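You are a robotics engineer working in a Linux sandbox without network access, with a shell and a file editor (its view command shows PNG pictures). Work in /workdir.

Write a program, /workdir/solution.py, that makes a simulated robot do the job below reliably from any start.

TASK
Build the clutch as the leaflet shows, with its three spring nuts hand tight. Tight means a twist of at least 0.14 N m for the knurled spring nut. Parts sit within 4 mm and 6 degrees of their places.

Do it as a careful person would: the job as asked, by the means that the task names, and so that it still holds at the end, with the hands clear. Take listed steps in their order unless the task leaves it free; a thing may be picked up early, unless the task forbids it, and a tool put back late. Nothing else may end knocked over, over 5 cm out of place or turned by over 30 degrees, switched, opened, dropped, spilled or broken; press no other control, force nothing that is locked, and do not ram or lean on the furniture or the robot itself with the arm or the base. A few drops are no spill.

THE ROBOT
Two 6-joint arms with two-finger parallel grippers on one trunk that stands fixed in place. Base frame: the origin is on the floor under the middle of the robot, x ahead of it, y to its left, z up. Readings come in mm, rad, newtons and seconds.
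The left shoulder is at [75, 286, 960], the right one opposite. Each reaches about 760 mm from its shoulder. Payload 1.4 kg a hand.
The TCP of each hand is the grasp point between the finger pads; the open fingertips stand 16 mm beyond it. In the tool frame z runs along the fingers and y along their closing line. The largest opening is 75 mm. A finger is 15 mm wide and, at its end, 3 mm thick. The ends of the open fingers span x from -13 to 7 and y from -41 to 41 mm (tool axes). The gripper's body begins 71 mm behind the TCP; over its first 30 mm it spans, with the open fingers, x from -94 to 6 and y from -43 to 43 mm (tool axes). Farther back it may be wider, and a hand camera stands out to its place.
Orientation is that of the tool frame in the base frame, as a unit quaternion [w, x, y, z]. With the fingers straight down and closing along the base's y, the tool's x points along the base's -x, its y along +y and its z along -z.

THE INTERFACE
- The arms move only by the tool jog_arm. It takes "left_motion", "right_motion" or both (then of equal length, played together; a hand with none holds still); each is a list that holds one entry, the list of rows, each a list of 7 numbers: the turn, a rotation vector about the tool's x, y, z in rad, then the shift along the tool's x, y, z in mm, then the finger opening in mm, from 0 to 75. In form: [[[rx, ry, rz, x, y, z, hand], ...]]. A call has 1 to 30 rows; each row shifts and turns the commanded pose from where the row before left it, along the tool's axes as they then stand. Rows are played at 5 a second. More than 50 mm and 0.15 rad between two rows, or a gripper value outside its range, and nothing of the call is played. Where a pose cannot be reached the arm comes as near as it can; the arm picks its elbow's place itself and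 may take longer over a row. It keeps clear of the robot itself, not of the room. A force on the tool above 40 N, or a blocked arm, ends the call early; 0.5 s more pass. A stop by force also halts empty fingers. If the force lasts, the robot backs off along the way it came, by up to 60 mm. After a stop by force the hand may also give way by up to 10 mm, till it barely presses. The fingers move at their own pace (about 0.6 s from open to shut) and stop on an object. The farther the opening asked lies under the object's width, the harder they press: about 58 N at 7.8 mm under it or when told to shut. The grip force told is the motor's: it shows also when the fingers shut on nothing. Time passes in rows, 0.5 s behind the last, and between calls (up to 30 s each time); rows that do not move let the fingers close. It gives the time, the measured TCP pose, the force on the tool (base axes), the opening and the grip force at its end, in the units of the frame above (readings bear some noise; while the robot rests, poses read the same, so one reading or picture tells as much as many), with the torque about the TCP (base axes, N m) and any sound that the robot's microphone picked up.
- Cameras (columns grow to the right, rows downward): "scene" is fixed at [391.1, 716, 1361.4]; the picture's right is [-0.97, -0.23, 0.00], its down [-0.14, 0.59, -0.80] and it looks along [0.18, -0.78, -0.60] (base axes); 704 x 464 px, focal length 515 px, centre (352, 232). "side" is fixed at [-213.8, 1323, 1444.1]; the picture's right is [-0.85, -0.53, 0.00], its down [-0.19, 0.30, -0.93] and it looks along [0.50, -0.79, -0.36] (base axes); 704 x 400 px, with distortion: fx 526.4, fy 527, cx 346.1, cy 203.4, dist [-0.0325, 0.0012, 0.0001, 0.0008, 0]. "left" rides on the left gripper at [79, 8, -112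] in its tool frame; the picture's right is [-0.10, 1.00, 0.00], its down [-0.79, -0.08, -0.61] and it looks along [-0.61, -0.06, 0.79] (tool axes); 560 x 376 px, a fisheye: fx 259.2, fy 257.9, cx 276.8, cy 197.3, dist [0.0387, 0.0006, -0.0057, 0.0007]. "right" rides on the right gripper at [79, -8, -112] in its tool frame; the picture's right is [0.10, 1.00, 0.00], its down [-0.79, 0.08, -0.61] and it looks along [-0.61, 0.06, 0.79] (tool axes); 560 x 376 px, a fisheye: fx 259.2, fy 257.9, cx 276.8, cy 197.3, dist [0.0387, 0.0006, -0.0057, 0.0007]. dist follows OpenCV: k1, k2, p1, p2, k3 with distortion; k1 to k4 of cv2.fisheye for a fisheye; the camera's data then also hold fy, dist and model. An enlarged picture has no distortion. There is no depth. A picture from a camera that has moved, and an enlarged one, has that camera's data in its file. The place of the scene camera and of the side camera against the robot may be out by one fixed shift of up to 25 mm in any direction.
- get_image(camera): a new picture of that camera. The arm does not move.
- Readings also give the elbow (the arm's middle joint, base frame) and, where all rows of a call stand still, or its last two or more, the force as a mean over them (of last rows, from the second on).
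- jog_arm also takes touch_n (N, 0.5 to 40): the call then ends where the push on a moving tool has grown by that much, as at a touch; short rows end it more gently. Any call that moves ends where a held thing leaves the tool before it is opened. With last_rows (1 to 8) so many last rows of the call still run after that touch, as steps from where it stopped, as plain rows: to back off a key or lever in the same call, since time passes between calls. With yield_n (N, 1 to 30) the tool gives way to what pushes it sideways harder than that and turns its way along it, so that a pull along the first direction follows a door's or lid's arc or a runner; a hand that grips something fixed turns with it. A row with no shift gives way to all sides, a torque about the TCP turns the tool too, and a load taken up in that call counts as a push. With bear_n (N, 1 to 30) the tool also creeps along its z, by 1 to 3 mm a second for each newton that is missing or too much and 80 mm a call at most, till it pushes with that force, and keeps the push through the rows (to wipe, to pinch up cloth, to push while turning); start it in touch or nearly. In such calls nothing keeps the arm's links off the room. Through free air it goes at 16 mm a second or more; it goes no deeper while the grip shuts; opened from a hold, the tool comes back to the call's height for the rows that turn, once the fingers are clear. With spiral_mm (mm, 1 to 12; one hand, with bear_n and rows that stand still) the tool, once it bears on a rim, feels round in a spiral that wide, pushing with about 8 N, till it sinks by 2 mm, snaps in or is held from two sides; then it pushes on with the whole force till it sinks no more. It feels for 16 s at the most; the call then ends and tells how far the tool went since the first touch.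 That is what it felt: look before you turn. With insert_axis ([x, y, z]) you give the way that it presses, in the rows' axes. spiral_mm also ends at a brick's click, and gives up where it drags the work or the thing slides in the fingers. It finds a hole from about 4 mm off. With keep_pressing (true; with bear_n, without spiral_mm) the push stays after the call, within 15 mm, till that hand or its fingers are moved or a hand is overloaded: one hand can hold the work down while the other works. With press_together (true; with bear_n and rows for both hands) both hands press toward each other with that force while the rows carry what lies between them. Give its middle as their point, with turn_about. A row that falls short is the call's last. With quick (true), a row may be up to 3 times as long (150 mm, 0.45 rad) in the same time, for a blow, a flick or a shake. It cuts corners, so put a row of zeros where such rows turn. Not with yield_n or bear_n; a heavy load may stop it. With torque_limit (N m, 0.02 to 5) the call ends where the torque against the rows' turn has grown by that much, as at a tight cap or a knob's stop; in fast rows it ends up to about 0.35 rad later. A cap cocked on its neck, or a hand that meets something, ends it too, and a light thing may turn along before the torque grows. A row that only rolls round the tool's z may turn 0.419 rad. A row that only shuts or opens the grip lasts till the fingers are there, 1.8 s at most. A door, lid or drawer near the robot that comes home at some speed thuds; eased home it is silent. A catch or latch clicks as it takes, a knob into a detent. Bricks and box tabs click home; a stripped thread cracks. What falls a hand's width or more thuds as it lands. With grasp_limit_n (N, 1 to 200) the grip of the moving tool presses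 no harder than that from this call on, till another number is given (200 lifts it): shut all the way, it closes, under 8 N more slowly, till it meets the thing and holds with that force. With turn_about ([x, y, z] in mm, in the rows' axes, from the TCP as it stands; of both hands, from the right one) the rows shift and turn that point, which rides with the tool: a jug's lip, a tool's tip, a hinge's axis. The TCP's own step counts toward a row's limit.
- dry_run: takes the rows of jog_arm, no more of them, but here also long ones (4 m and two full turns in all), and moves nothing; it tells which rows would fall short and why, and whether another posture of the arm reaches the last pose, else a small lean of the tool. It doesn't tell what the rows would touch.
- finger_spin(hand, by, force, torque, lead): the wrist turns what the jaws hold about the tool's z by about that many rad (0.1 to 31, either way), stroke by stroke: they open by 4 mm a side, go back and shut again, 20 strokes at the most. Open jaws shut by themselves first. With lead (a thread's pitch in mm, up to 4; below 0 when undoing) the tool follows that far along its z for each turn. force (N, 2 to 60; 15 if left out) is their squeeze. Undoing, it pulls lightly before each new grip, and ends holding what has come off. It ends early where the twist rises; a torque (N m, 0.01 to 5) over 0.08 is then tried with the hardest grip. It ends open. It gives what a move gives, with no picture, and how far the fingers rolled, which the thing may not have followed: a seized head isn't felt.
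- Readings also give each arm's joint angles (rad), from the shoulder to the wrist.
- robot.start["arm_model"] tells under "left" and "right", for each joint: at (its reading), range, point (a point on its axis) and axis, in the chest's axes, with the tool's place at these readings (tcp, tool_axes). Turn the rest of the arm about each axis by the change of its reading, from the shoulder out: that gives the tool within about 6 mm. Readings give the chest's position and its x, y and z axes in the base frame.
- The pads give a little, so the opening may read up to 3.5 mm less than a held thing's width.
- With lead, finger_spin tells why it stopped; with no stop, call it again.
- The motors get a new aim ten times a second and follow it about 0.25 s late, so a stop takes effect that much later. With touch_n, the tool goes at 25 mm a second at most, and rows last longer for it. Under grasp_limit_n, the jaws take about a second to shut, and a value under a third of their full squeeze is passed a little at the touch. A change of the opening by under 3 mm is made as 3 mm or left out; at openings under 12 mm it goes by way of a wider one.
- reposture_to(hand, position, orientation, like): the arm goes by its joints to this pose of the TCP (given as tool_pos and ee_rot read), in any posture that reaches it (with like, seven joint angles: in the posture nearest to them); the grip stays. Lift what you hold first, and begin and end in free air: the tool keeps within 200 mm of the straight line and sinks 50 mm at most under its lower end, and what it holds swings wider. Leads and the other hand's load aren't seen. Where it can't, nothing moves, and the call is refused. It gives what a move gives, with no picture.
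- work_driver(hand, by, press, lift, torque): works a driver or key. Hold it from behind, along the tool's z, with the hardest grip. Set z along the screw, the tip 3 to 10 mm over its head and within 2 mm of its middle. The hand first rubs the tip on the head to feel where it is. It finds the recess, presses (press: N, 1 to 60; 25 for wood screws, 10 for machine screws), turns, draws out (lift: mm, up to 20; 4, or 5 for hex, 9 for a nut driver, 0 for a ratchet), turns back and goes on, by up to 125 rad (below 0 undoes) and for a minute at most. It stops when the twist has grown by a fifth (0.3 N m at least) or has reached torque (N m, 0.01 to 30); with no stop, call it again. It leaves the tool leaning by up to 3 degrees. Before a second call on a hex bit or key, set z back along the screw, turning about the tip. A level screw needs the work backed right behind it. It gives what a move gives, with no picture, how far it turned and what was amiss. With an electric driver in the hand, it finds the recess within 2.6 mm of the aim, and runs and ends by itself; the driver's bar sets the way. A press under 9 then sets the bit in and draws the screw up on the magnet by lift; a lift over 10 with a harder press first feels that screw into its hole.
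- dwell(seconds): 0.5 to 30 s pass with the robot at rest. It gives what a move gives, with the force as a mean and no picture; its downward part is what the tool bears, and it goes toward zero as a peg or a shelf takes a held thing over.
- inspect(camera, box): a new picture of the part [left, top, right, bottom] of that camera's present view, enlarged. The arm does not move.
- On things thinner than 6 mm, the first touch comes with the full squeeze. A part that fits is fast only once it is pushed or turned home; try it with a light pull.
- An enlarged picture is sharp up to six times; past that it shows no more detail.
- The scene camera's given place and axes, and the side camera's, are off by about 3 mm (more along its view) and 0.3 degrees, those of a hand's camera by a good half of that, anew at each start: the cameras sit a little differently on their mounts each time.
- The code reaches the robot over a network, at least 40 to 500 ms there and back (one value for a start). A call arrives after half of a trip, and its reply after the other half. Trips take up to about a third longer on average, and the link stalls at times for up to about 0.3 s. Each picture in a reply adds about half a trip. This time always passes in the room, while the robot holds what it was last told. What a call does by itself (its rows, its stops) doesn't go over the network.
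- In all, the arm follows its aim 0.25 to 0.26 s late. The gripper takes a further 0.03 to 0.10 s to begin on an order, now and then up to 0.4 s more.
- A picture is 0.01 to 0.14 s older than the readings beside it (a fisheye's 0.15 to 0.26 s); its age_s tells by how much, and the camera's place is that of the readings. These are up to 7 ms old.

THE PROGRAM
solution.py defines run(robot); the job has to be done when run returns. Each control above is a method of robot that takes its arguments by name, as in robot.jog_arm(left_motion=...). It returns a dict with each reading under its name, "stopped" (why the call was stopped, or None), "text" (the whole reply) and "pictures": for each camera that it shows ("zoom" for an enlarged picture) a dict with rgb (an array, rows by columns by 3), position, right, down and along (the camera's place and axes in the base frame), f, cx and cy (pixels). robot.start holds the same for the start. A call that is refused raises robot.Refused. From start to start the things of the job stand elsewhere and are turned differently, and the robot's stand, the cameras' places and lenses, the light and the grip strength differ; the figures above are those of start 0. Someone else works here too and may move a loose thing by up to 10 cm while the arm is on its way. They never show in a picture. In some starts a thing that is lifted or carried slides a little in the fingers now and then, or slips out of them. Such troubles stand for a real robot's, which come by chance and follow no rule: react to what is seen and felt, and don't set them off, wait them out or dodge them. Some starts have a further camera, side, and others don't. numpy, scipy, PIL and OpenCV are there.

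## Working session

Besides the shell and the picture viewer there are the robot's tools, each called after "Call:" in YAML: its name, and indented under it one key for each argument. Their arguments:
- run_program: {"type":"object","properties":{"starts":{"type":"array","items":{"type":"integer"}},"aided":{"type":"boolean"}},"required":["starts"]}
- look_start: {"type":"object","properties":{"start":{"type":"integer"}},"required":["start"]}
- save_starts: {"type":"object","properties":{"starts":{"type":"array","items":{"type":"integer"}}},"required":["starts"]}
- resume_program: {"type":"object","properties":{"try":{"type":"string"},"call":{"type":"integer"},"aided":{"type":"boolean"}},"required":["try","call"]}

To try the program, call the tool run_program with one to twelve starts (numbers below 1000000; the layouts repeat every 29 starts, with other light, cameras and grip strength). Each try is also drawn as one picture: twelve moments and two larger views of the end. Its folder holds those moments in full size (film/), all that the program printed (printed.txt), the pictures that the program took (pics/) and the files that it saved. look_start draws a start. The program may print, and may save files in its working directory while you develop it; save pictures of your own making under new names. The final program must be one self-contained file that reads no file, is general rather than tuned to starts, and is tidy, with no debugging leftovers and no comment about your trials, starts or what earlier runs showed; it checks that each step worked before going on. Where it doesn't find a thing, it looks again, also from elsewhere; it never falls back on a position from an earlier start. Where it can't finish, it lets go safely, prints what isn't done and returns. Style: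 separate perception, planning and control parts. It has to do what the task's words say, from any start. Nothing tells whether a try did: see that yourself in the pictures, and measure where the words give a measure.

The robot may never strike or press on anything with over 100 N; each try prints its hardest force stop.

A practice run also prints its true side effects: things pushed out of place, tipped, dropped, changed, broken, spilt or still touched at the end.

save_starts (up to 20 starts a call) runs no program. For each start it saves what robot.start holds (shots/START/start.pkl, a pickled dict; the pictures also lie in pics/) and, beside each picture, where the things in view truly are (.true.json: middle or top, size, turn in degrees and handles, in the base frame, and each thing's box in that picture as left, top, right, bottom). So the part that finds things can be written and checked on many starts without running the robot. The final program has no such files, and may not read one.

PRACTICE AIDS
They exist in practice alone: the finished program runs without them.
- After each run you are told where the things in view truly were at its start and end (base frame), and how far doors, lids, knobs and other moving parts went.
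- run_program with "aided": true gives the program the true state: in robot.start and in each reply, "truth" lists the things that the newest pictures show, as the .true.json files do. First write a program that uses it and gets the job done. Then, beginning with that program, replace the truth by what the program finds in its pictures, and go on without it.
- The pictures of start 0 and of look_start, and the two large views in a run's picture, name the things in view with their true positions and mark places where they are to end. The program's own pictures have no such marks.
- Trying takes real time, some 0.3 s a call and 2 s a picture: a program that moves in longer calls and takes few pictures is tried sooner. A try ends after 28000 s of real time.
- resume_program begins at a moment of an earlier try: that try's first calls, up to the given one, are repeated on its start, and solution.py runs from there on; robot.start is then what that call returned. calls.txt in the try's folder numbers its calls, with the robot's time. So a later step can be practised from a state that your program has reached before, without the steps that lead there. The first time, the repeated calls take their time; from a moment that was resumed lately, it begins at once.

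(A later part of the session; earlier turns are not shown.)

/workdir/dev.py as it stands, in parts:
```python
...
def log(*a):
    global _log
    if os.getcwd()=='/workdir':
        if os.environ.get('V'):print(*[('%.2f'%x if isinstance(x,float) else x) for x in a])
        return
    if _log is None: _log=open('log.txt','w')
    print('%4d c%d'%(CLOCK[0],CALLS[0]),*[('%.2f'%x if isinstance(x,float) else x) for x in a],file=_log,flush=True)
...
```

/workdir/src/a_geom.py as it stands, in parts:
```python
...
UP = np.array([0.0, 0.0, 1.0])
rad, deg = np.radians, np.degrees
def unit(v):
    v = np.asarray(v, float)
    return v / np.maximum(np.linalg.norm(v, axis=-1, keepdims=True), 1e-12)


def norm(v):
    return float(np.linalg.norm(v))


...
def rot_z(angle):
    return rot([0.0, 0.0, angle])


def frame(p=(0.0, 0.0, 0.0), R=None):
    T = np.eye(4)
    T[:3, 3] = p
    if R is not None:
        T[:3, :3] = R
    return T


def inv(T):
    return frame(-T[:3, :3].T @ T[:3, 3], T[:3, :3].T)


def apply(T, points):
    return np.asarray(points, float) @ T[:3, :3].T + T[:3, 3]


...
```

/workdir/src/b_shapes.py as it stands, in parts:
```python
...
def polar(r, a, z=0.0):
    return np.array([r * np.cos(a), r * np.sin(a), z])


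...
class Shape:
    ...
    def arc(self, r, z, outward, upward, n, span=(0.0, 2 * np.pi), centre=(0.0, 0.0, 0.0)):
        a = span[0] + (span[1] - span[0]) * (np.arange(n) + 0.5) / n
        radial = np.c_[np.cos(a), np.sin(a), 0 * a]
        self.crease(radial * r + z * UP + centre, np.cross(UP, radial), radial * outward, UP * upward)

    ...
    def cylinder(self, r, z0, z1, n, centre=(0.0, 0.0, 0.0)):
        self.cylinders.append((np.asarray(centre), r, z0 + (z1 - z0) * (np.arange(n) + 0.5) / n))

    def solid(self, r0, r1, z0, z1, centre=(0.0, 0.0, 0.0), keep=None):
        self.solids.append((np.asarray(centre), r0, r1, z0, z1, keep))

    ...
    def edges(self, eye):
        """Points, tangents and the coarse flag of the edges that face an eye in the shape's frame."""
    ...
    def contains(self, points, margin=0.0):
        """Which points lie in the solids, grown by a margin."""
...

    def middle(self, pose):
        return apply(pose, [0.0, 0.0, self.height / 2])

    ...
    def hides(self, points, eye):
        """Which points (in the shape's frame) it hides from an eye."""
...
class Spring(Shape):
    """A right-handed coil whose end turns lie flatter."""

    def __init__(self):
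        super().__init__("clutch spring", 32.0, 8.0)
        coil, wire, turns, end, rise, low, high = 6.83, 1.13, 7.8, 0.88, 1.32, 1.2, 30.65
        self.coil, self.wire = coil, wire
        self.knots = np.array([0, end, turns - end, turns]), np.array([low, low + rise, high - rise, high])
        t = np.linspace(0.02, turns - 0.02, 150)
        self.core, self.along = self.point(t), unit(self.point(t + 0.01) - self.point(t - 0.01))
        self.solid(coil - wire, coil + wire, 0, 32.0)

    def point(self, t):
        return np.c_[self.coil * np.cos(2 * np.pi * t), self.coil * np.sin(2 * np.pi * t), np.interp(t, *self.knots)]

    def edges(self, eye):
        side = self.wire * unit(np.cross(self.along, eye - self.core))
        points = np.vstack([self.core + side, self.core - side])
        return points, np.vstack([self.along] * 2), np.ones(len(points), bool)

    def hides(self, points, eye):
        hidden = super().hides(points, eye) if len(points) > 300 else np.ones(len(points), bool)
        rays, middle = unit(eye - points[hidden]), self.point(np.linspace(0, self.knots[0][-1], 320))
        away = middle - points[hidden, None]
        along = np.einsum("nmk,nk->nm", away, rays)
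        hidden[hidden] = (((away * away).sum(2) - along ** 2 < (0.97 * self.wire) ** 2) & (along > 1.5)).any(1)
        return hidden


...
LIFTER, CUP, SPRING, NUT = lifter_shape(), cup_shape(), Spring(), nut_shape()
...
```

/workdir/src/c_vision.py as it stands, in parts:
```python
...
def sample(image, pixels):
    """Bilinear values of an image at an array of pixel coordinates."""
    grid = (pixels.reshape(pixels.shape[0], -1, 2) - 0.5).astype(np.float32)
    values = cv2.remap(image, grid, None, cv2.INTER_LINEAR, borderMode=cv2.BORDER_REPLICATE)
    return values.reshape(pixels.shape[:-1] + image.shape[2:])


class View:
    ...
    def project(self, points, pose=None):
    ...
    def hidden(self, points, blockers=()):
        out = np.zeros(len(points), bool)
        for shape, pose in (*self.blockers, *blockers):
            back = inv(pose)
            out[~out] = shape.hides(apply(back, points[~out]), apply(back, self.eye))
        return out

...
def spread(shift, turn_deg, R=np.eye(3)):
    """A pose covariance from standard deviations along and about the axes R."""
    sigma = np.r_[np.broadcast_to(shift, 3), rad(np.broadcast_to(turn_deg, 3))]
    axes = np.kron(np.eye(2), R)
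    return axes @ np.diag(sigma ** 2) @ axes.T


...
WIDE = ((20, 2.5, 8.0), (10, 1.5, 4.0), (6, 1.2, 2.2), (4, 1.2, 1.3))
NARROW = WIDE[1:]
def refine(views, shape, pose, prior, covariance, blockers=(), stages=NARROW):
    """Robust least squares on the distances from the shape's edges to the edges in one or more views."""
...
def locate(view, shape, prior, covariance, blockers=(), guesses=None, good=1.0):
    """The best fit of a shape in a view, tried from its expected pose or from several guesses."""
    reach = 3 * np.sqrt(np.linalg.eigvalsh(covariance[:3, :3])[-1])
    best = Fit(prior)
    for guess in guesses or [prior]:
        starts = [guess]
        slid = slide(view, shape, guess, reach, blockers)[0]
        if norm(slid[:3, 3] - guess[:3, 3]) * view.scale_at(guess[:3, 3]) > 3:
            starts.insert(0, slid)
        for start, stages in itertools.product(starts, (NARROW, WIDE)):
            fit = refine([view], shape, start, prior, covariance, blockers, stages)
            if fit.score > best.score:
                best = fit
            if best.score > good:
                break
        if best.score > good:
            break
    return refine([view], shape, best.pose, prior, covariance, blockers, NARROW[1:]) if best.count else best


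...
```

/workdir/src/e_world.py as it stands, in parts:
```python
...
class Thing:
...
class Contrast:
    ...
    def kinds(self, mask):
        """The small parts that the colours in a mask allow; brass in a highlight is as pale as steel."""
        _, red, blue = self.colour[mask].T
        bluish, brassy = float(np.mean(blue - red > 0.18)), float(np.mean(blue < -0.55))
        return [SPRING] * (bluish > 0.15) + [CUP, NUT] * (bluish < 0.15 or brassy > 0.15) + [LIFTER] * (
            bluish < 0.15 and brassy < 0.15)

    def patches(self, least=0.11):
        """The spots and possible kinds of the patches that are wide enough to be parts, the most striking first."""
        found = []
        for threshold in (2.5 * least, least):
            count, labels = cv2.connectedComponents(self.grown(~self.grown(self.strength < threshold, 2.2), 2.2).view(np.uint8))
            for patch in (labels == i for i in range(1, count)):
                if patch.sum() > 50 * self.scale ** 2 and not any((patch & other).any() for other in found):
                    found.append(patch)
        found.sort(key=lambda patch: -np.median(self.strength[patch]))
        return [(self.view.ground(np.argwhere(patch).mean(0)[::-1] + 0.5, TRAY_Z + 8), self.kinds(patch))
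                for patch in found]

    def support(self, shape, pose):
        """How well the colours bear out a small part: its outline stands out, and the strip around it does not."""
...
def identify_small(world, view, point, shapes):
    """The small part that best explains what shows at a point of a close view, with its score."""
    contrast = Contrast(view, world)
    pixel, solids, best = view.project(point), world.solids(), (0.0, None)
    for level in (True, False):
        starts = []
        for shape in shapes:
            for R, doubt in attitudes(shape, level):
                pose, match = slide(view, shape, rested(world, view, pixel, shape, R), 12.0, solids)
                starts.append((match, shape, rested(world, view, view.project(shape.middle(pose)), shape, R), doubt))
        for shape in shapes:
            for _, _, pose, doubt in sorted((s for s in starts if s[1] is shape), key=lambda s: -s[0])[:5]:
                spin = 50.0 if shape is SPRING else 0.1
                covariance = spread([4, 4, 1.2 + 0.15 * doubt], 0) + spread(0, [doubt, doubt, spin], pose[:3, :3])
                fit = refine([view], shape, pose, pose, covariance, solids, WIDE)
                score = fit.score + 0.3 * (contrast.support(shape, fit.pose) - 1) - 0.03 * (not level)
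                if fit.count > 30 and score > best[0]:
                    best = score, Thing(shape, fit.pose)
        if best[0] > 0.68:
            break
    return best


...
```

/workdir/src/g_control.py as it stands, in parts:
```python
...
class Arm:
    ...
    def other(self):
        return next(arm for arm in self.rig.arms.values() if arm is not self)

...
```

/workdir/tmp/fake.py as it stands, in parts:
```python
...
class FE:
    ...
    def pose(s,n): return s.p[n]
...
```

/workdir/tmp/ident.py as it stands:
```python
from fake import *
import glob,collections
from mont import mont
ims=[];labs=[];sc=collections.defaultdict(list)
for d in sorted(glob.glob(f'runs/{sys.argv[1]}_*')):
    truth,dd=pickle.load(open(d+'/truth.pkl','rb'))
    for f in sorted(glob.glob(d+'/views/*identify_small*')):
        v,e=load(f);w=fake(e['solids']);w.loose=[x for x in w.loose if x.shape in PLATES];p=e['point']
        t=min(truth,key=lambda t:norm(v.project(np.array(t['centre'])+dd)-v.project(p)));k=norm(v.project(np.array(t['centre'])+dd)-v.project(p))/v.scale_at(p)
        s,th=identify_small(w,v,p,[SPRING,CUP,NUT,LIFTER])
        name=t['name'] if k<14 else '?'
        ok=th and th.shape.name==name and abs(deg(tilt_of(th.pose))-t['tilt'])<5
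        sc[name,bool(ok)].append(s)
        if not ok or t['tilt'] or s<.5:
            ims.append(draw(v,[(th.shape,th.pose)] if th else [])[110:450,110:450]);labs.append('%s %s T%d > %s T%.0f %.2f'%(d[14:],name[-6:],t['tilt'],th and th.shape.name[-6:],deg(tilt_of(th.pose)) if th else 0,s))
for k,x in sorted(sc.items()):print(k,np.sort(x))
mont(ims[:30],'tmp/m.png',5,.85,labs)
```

View /workdir/tmp/m.png

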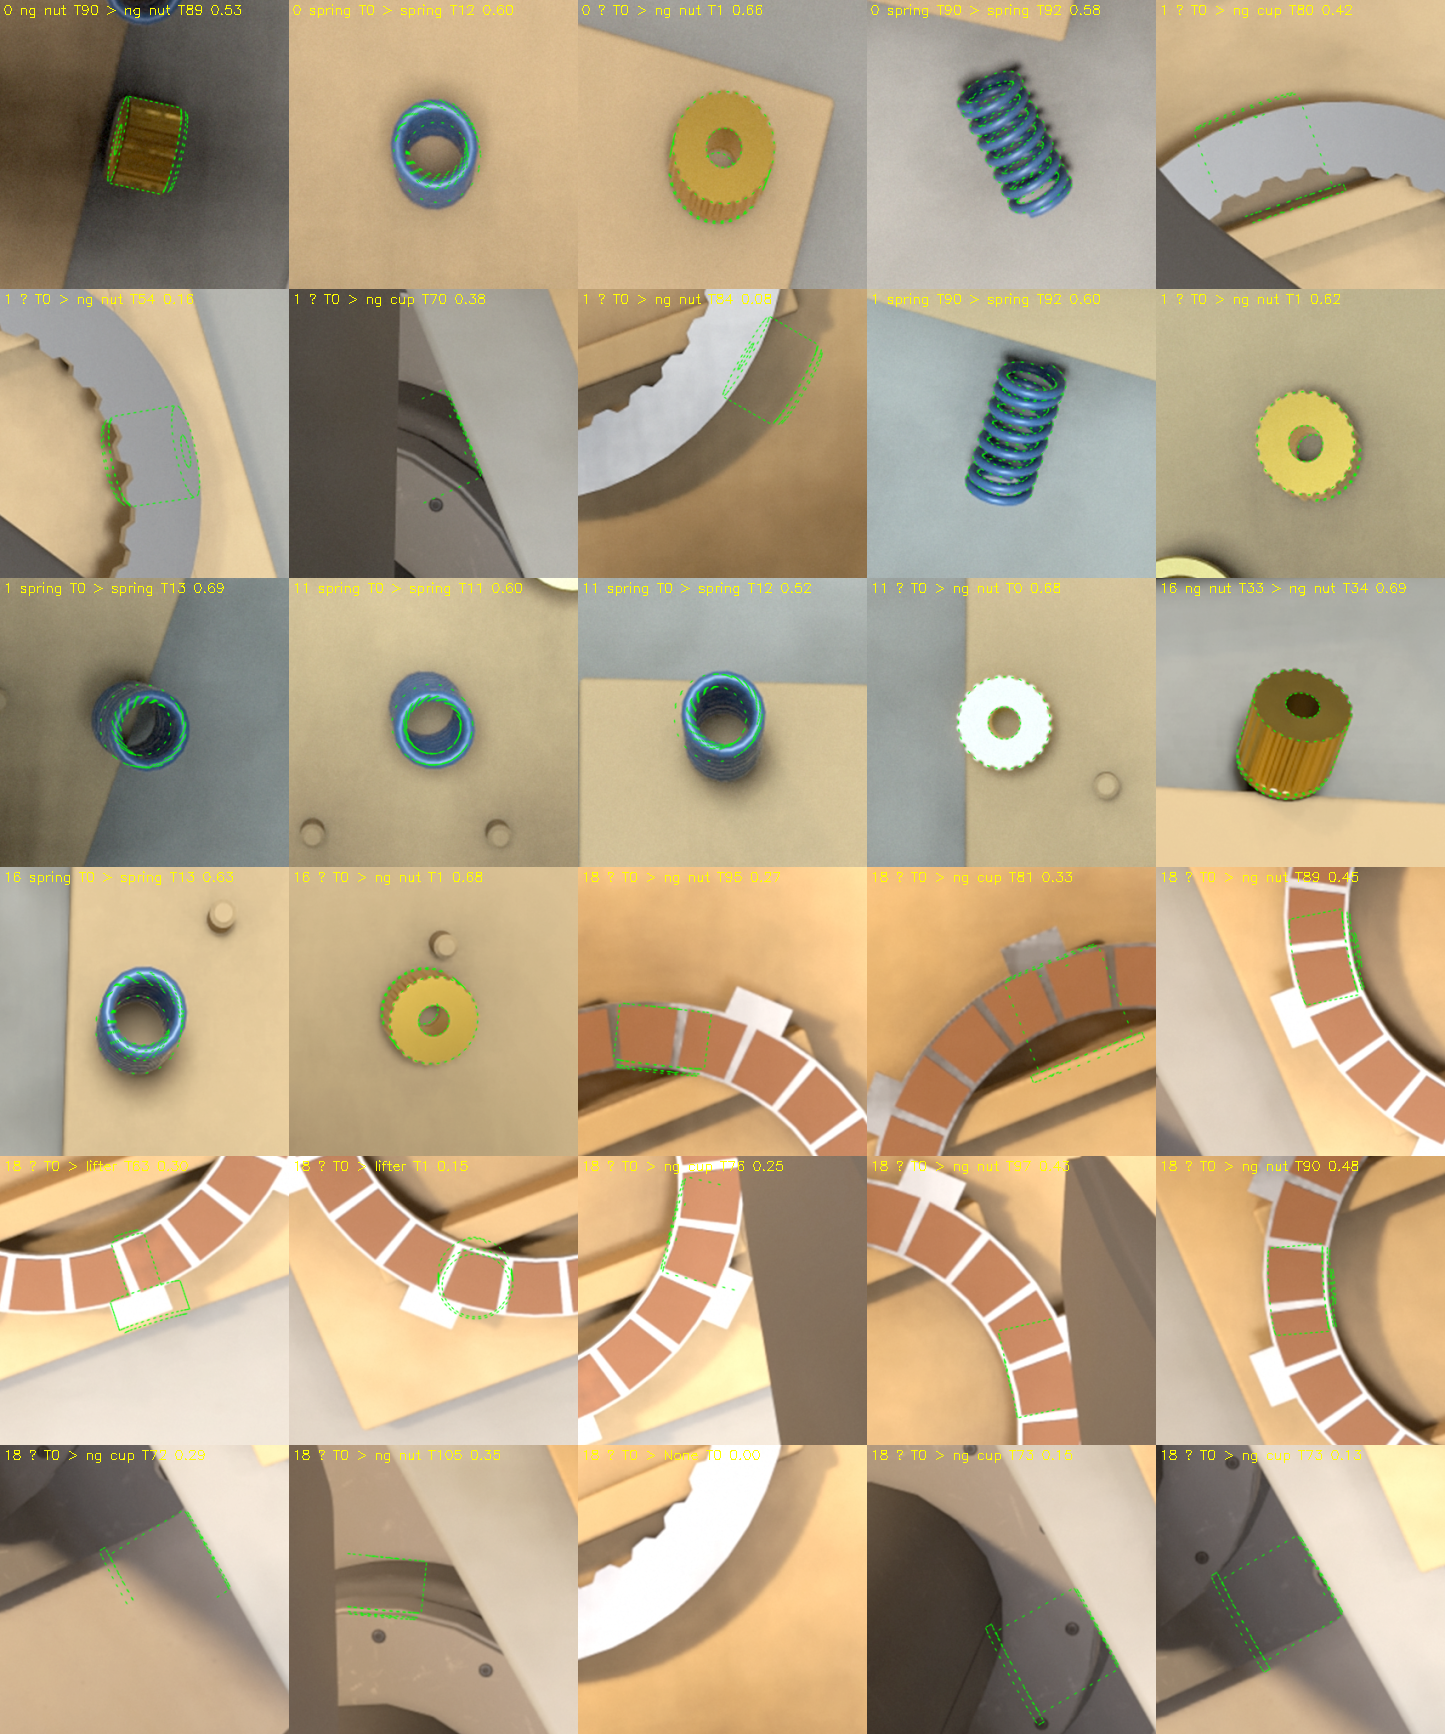

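```bash
cd /workdir && python3 - <<'E'
p='src/b_shapes.py';s=open(p).read()
s=s.replace('''    """A right-handed coil whose end turns lie flatter."""
''','''    """A right-handed coil whose end turns lie flatter; seen from near its axis it looks like a tube."""

    PITCH = 4.44
''')
s=s.replace('''        self.solid(coil - wire, coil + wire, 0, 32.0)
''','''        self.solid(coil - wire, coil + wire, 1.0, 31.0)
        self.cylinder(coil + wire, 1.0, 31.0, 10)
        for (z, upward), outward in itertools.product(((1.0, -1), (31.0, 1)), (-1, 1)):
            self.arc(coil + outward * wire, z, outward, upward, 36)

    @staticmethod
    def end_on(eye):
        return abs(unit(eye - 16 * UP)[2]) > np.cos(rad(33))
''')
s=s.replace('''        side = self.wire * unit(''','''        if self.end_on(eye):
            return super().edges(eye)
        side = self.wire * unit(''')
s=s.replace('''        hidden = super().hides(points, eye) if len(points) > 300 else np.ones(len(points), bool)
''','''        hidden = super().hides(points, eye)
        if self.end_on(eye):
            return hidden
        hidden |= self.contains(points, 1.0)
''')
s=s.replace('''    def middle(self, pose):''','''    def lookalikes(self, pose):
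        """Nearby poses that a fit could mistake for this one."""
        return []

    def middle(self, pose):''')
s=s.replace('''    def point(self, t):''','''    def lookalikes(self, pose):
        return [pose @ frame(self.PITCH * (turns + coils) * UP, rot_z(2 * np.pi * turns))
                for turns in (0, -1 / 3, 1 / 3) for coils in (0, -1, 1) if 0 < abs(turns) + abs(coils) and abs(turns + coils) < 1.2]

    def point(self, t):''')
open(p,'w').write(s)

p='src/c_vision.py';s=open(p).read()
s=s.replace('''    return refine([view], shape, best.pose, prior, covariance, blockers, NARROW[1:]) if best.count else best
''','''    return polish(view, shape, best, prior, covariance, blockers)


def polish(view, shape, fit, prior, covariance, blockers):
    """The best of a fit and its lookalikes."""
    if not fit.count:
        return fit
    end_on = shape is SPRING and SPRING.end_on(apply(inv(fit.pose), view.eye))
    starts = [fit.pose] + ([] if end_on else shape.lookalikes(fit.pose))
    return max((refine([view], shape, start, prior, covariance, blockers, NARROW[1:]) for start in starts),
               key=lambda other: other.score)
''')
s+='''

def ribs_offset(view, pose):
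    """How far the middle of a nut's ribs lies above the nut's own middle; the plain collar is at its underside."""
    eye = apply(inv(pose), view.eye)
    if np.hypot(*eye[:2]) < 0.6 * norm(eye):
        return 0.0
    around = np.arctan2(eye[1], eye[0]) + rad(np.arange(-52.5, 52.5, 1.5))
    heights = np.linspace(-1.0, NUT.height + 1.0, 61)
    points = apply(pose, np.array([[polar(9.2, a, z) for a in around] for z in heights]))
    usable = ~view.hidden(points[::10].reshape(-1, 3)).reshape(-1, len(around)).any(0)
    if usable.sum() < 25:
        return 0.0
    shade = np.log(sample(view.rgb[..., 1].astype(np.float32), view.project(points[:, usable])) + 10)
    waves = (shade - cv2.blur(shade, (11, 1))) @ (np.exp(24j * around[usable]) * np.hanning(usable.sum()))
    typical = waves[15:46].mean()
    ribbed = np.clip(2 * (waves / typical).real - 0.5, 0, 1)
    return float(ribbed @ heights / ribbed.sum() - NUT.height / 2)
'''
open(p,'w').write(s)

p='src/e_world.py';s=open(p).read()
a=s.index("        _, red, blue = self.colour[mask].T");b=s.index("    def patches(")
s=s[:a]+'''        light, red, blue = self.colour[mask].T
        bluish, brassy = np.mean(blue - red > 0.18), np.mean(blue < np.minimum(-0.5, -2.0 * red))
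        glaring, grey = np.mean((light > 0.15) & (red < 0.11)), np.mean((np.abs(red) < 0.12) & (blue > -0.18))
        brass = brassy > 0.15 or glaring > 0.4
        allowed = {SPRING: bluish > 0.15, CUP: brass, NUT: brass, LIFTER: grey > 0.35 and max(bluish, brassy) < 0.15}
        return [shape for shape in allowed if allowed[shape]]

'''+s[b:]
a=s.index("                spin = 50.0");b=s.index("        if best[0] > 0.68")
s=s[:a]+'''                spin = 90.0 if shape is SPRING else 0.1
                covariance = spread([4, 4, 1.2 + 0.15 * doubt], 0) + spread(0, [doubt, doubt, spin], pose[:3, :3])
                fit = refine([view], shape, pose, pose, covariance, solids, WIDE)
                if fit.quality > 0.4:
                    fit = polish(view, shape, fit, pose, covariance, solids)
                score = fit.score + 0.3 * (contrast.support(shape, fit.pose) - 1) - 0.05 * (not level)
                if fit.count > 30 and score > best[0]:
                    best = score, Thing(shape, fit.pose)
'''+s[b:]
s=s.replace("if best[0] > 0.68","if best[0] > 0.64").replace("key=lambda s: -s[0])[:5]","key=lambda s: -s[0])[:2 if level else 5]")
open(p,'w').write(s)
p='tmp/ident.py';s=open(p).read()
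s=s.replace("        if not ok or t['tilt'] or s<.5:","        if th and th.shape is NUT and s>.5 and ribs_offset(v,th.pose):print('ribs',t['tilt'],'%.2f'%ribs_offset(v,th.pose),th.pose[:3,2])\n        if (name!='?' and (not ok or s<.55 or t['tilt'] and th.shape is SPRING)) or (name=='?' and .38<s<.6):").replace("[110:450,110:450]","[150:410,150:410]").replace("5,.85","6,.85")
open(p,'w').write(s)
E
time python3 tmp/ident.py 021
```

```text
ribs 90 0.30 [1.   0.01 0.03]
ribs 33 0.39 [0.01 0.56 0.83]
ribs 33 1.60 [-0.56  0.01  0.83]
('?', False) [0.   0.   0.   0.   0.   0.   0.01 0.02 0.02 0.06 0.06 0.08 0.1  0.1  0.11 0.14 0.14 0.15 0.16 0.24 0.28 0.57 0.62 0.66 0.68 0.68 0.69]
('clutch lifter', True) [0.66 0.73]
('clutch spring', True) [0.58 0.6  0.6  0.6  0.61 0.64 0.64 0.65 0.68 0.68 0.69 0.71 0.72 0.72 0.73 0.73 0.74 0.74 0.74 0.76 0.76]
('knurled spring nut', True) [0.51 0.64 0.65 0.65 0.67 0.68 0.71 0.73]
('spring cup', False) [0.6]
('spring cup', True) [0.5  0.59 0.64 0.64 0.66 0.71 0.71 0.72 0.73 0.75 0.76 0.78 0.78 0.79 0.79 0.8  0.81 0.81 0.82 0.82 0.83]
real	1m2.730s
user	1m2.878s
sys	0m0.204s
```

View /workdir/tmp/m.png

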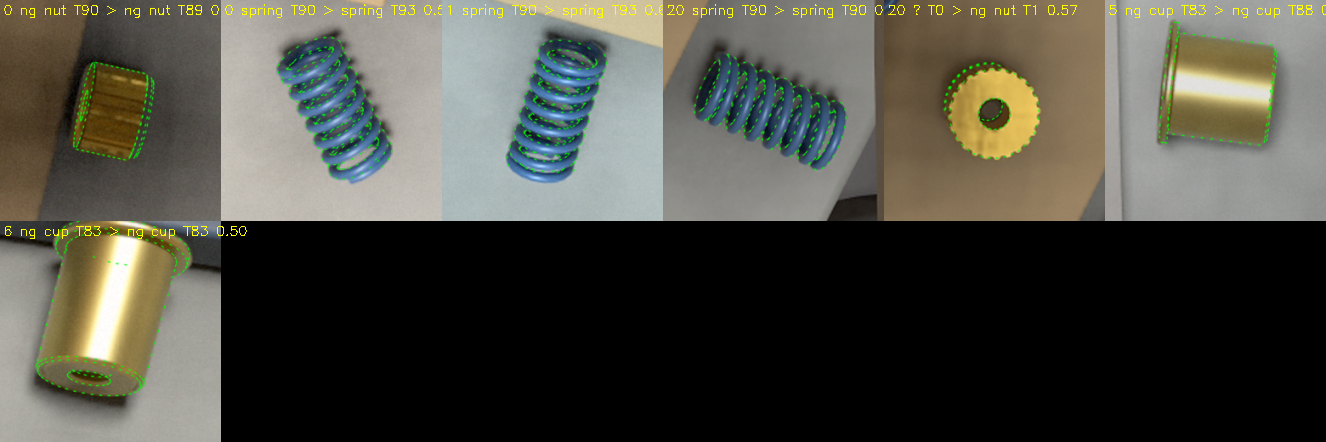

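```bash
cd /workdir && ls && wc -l src/*.py
```

```text
L
__pycache__
dev.py
dev0.py
g1.py
g2.py
g3.py
g4.py
g5.py
g6.py
g7.py
j1.py
kin.py
mont.py
pfit.py
pics
r1.py
runs
shots
solution.py
src
start0
t1.py
t2.py
t3.py
t4.py
t5.py
tmp
tr.py
vis0.py
  104 src/a_geom.py
  456 src/b_shapes.py
  272 src/c_vision.py
  237 src/d_arm.py
  244 src/e_world.py
   52 src/f_plan.py
  229 src/g_control.py
  100 src/h_look.py
 1694 total
```

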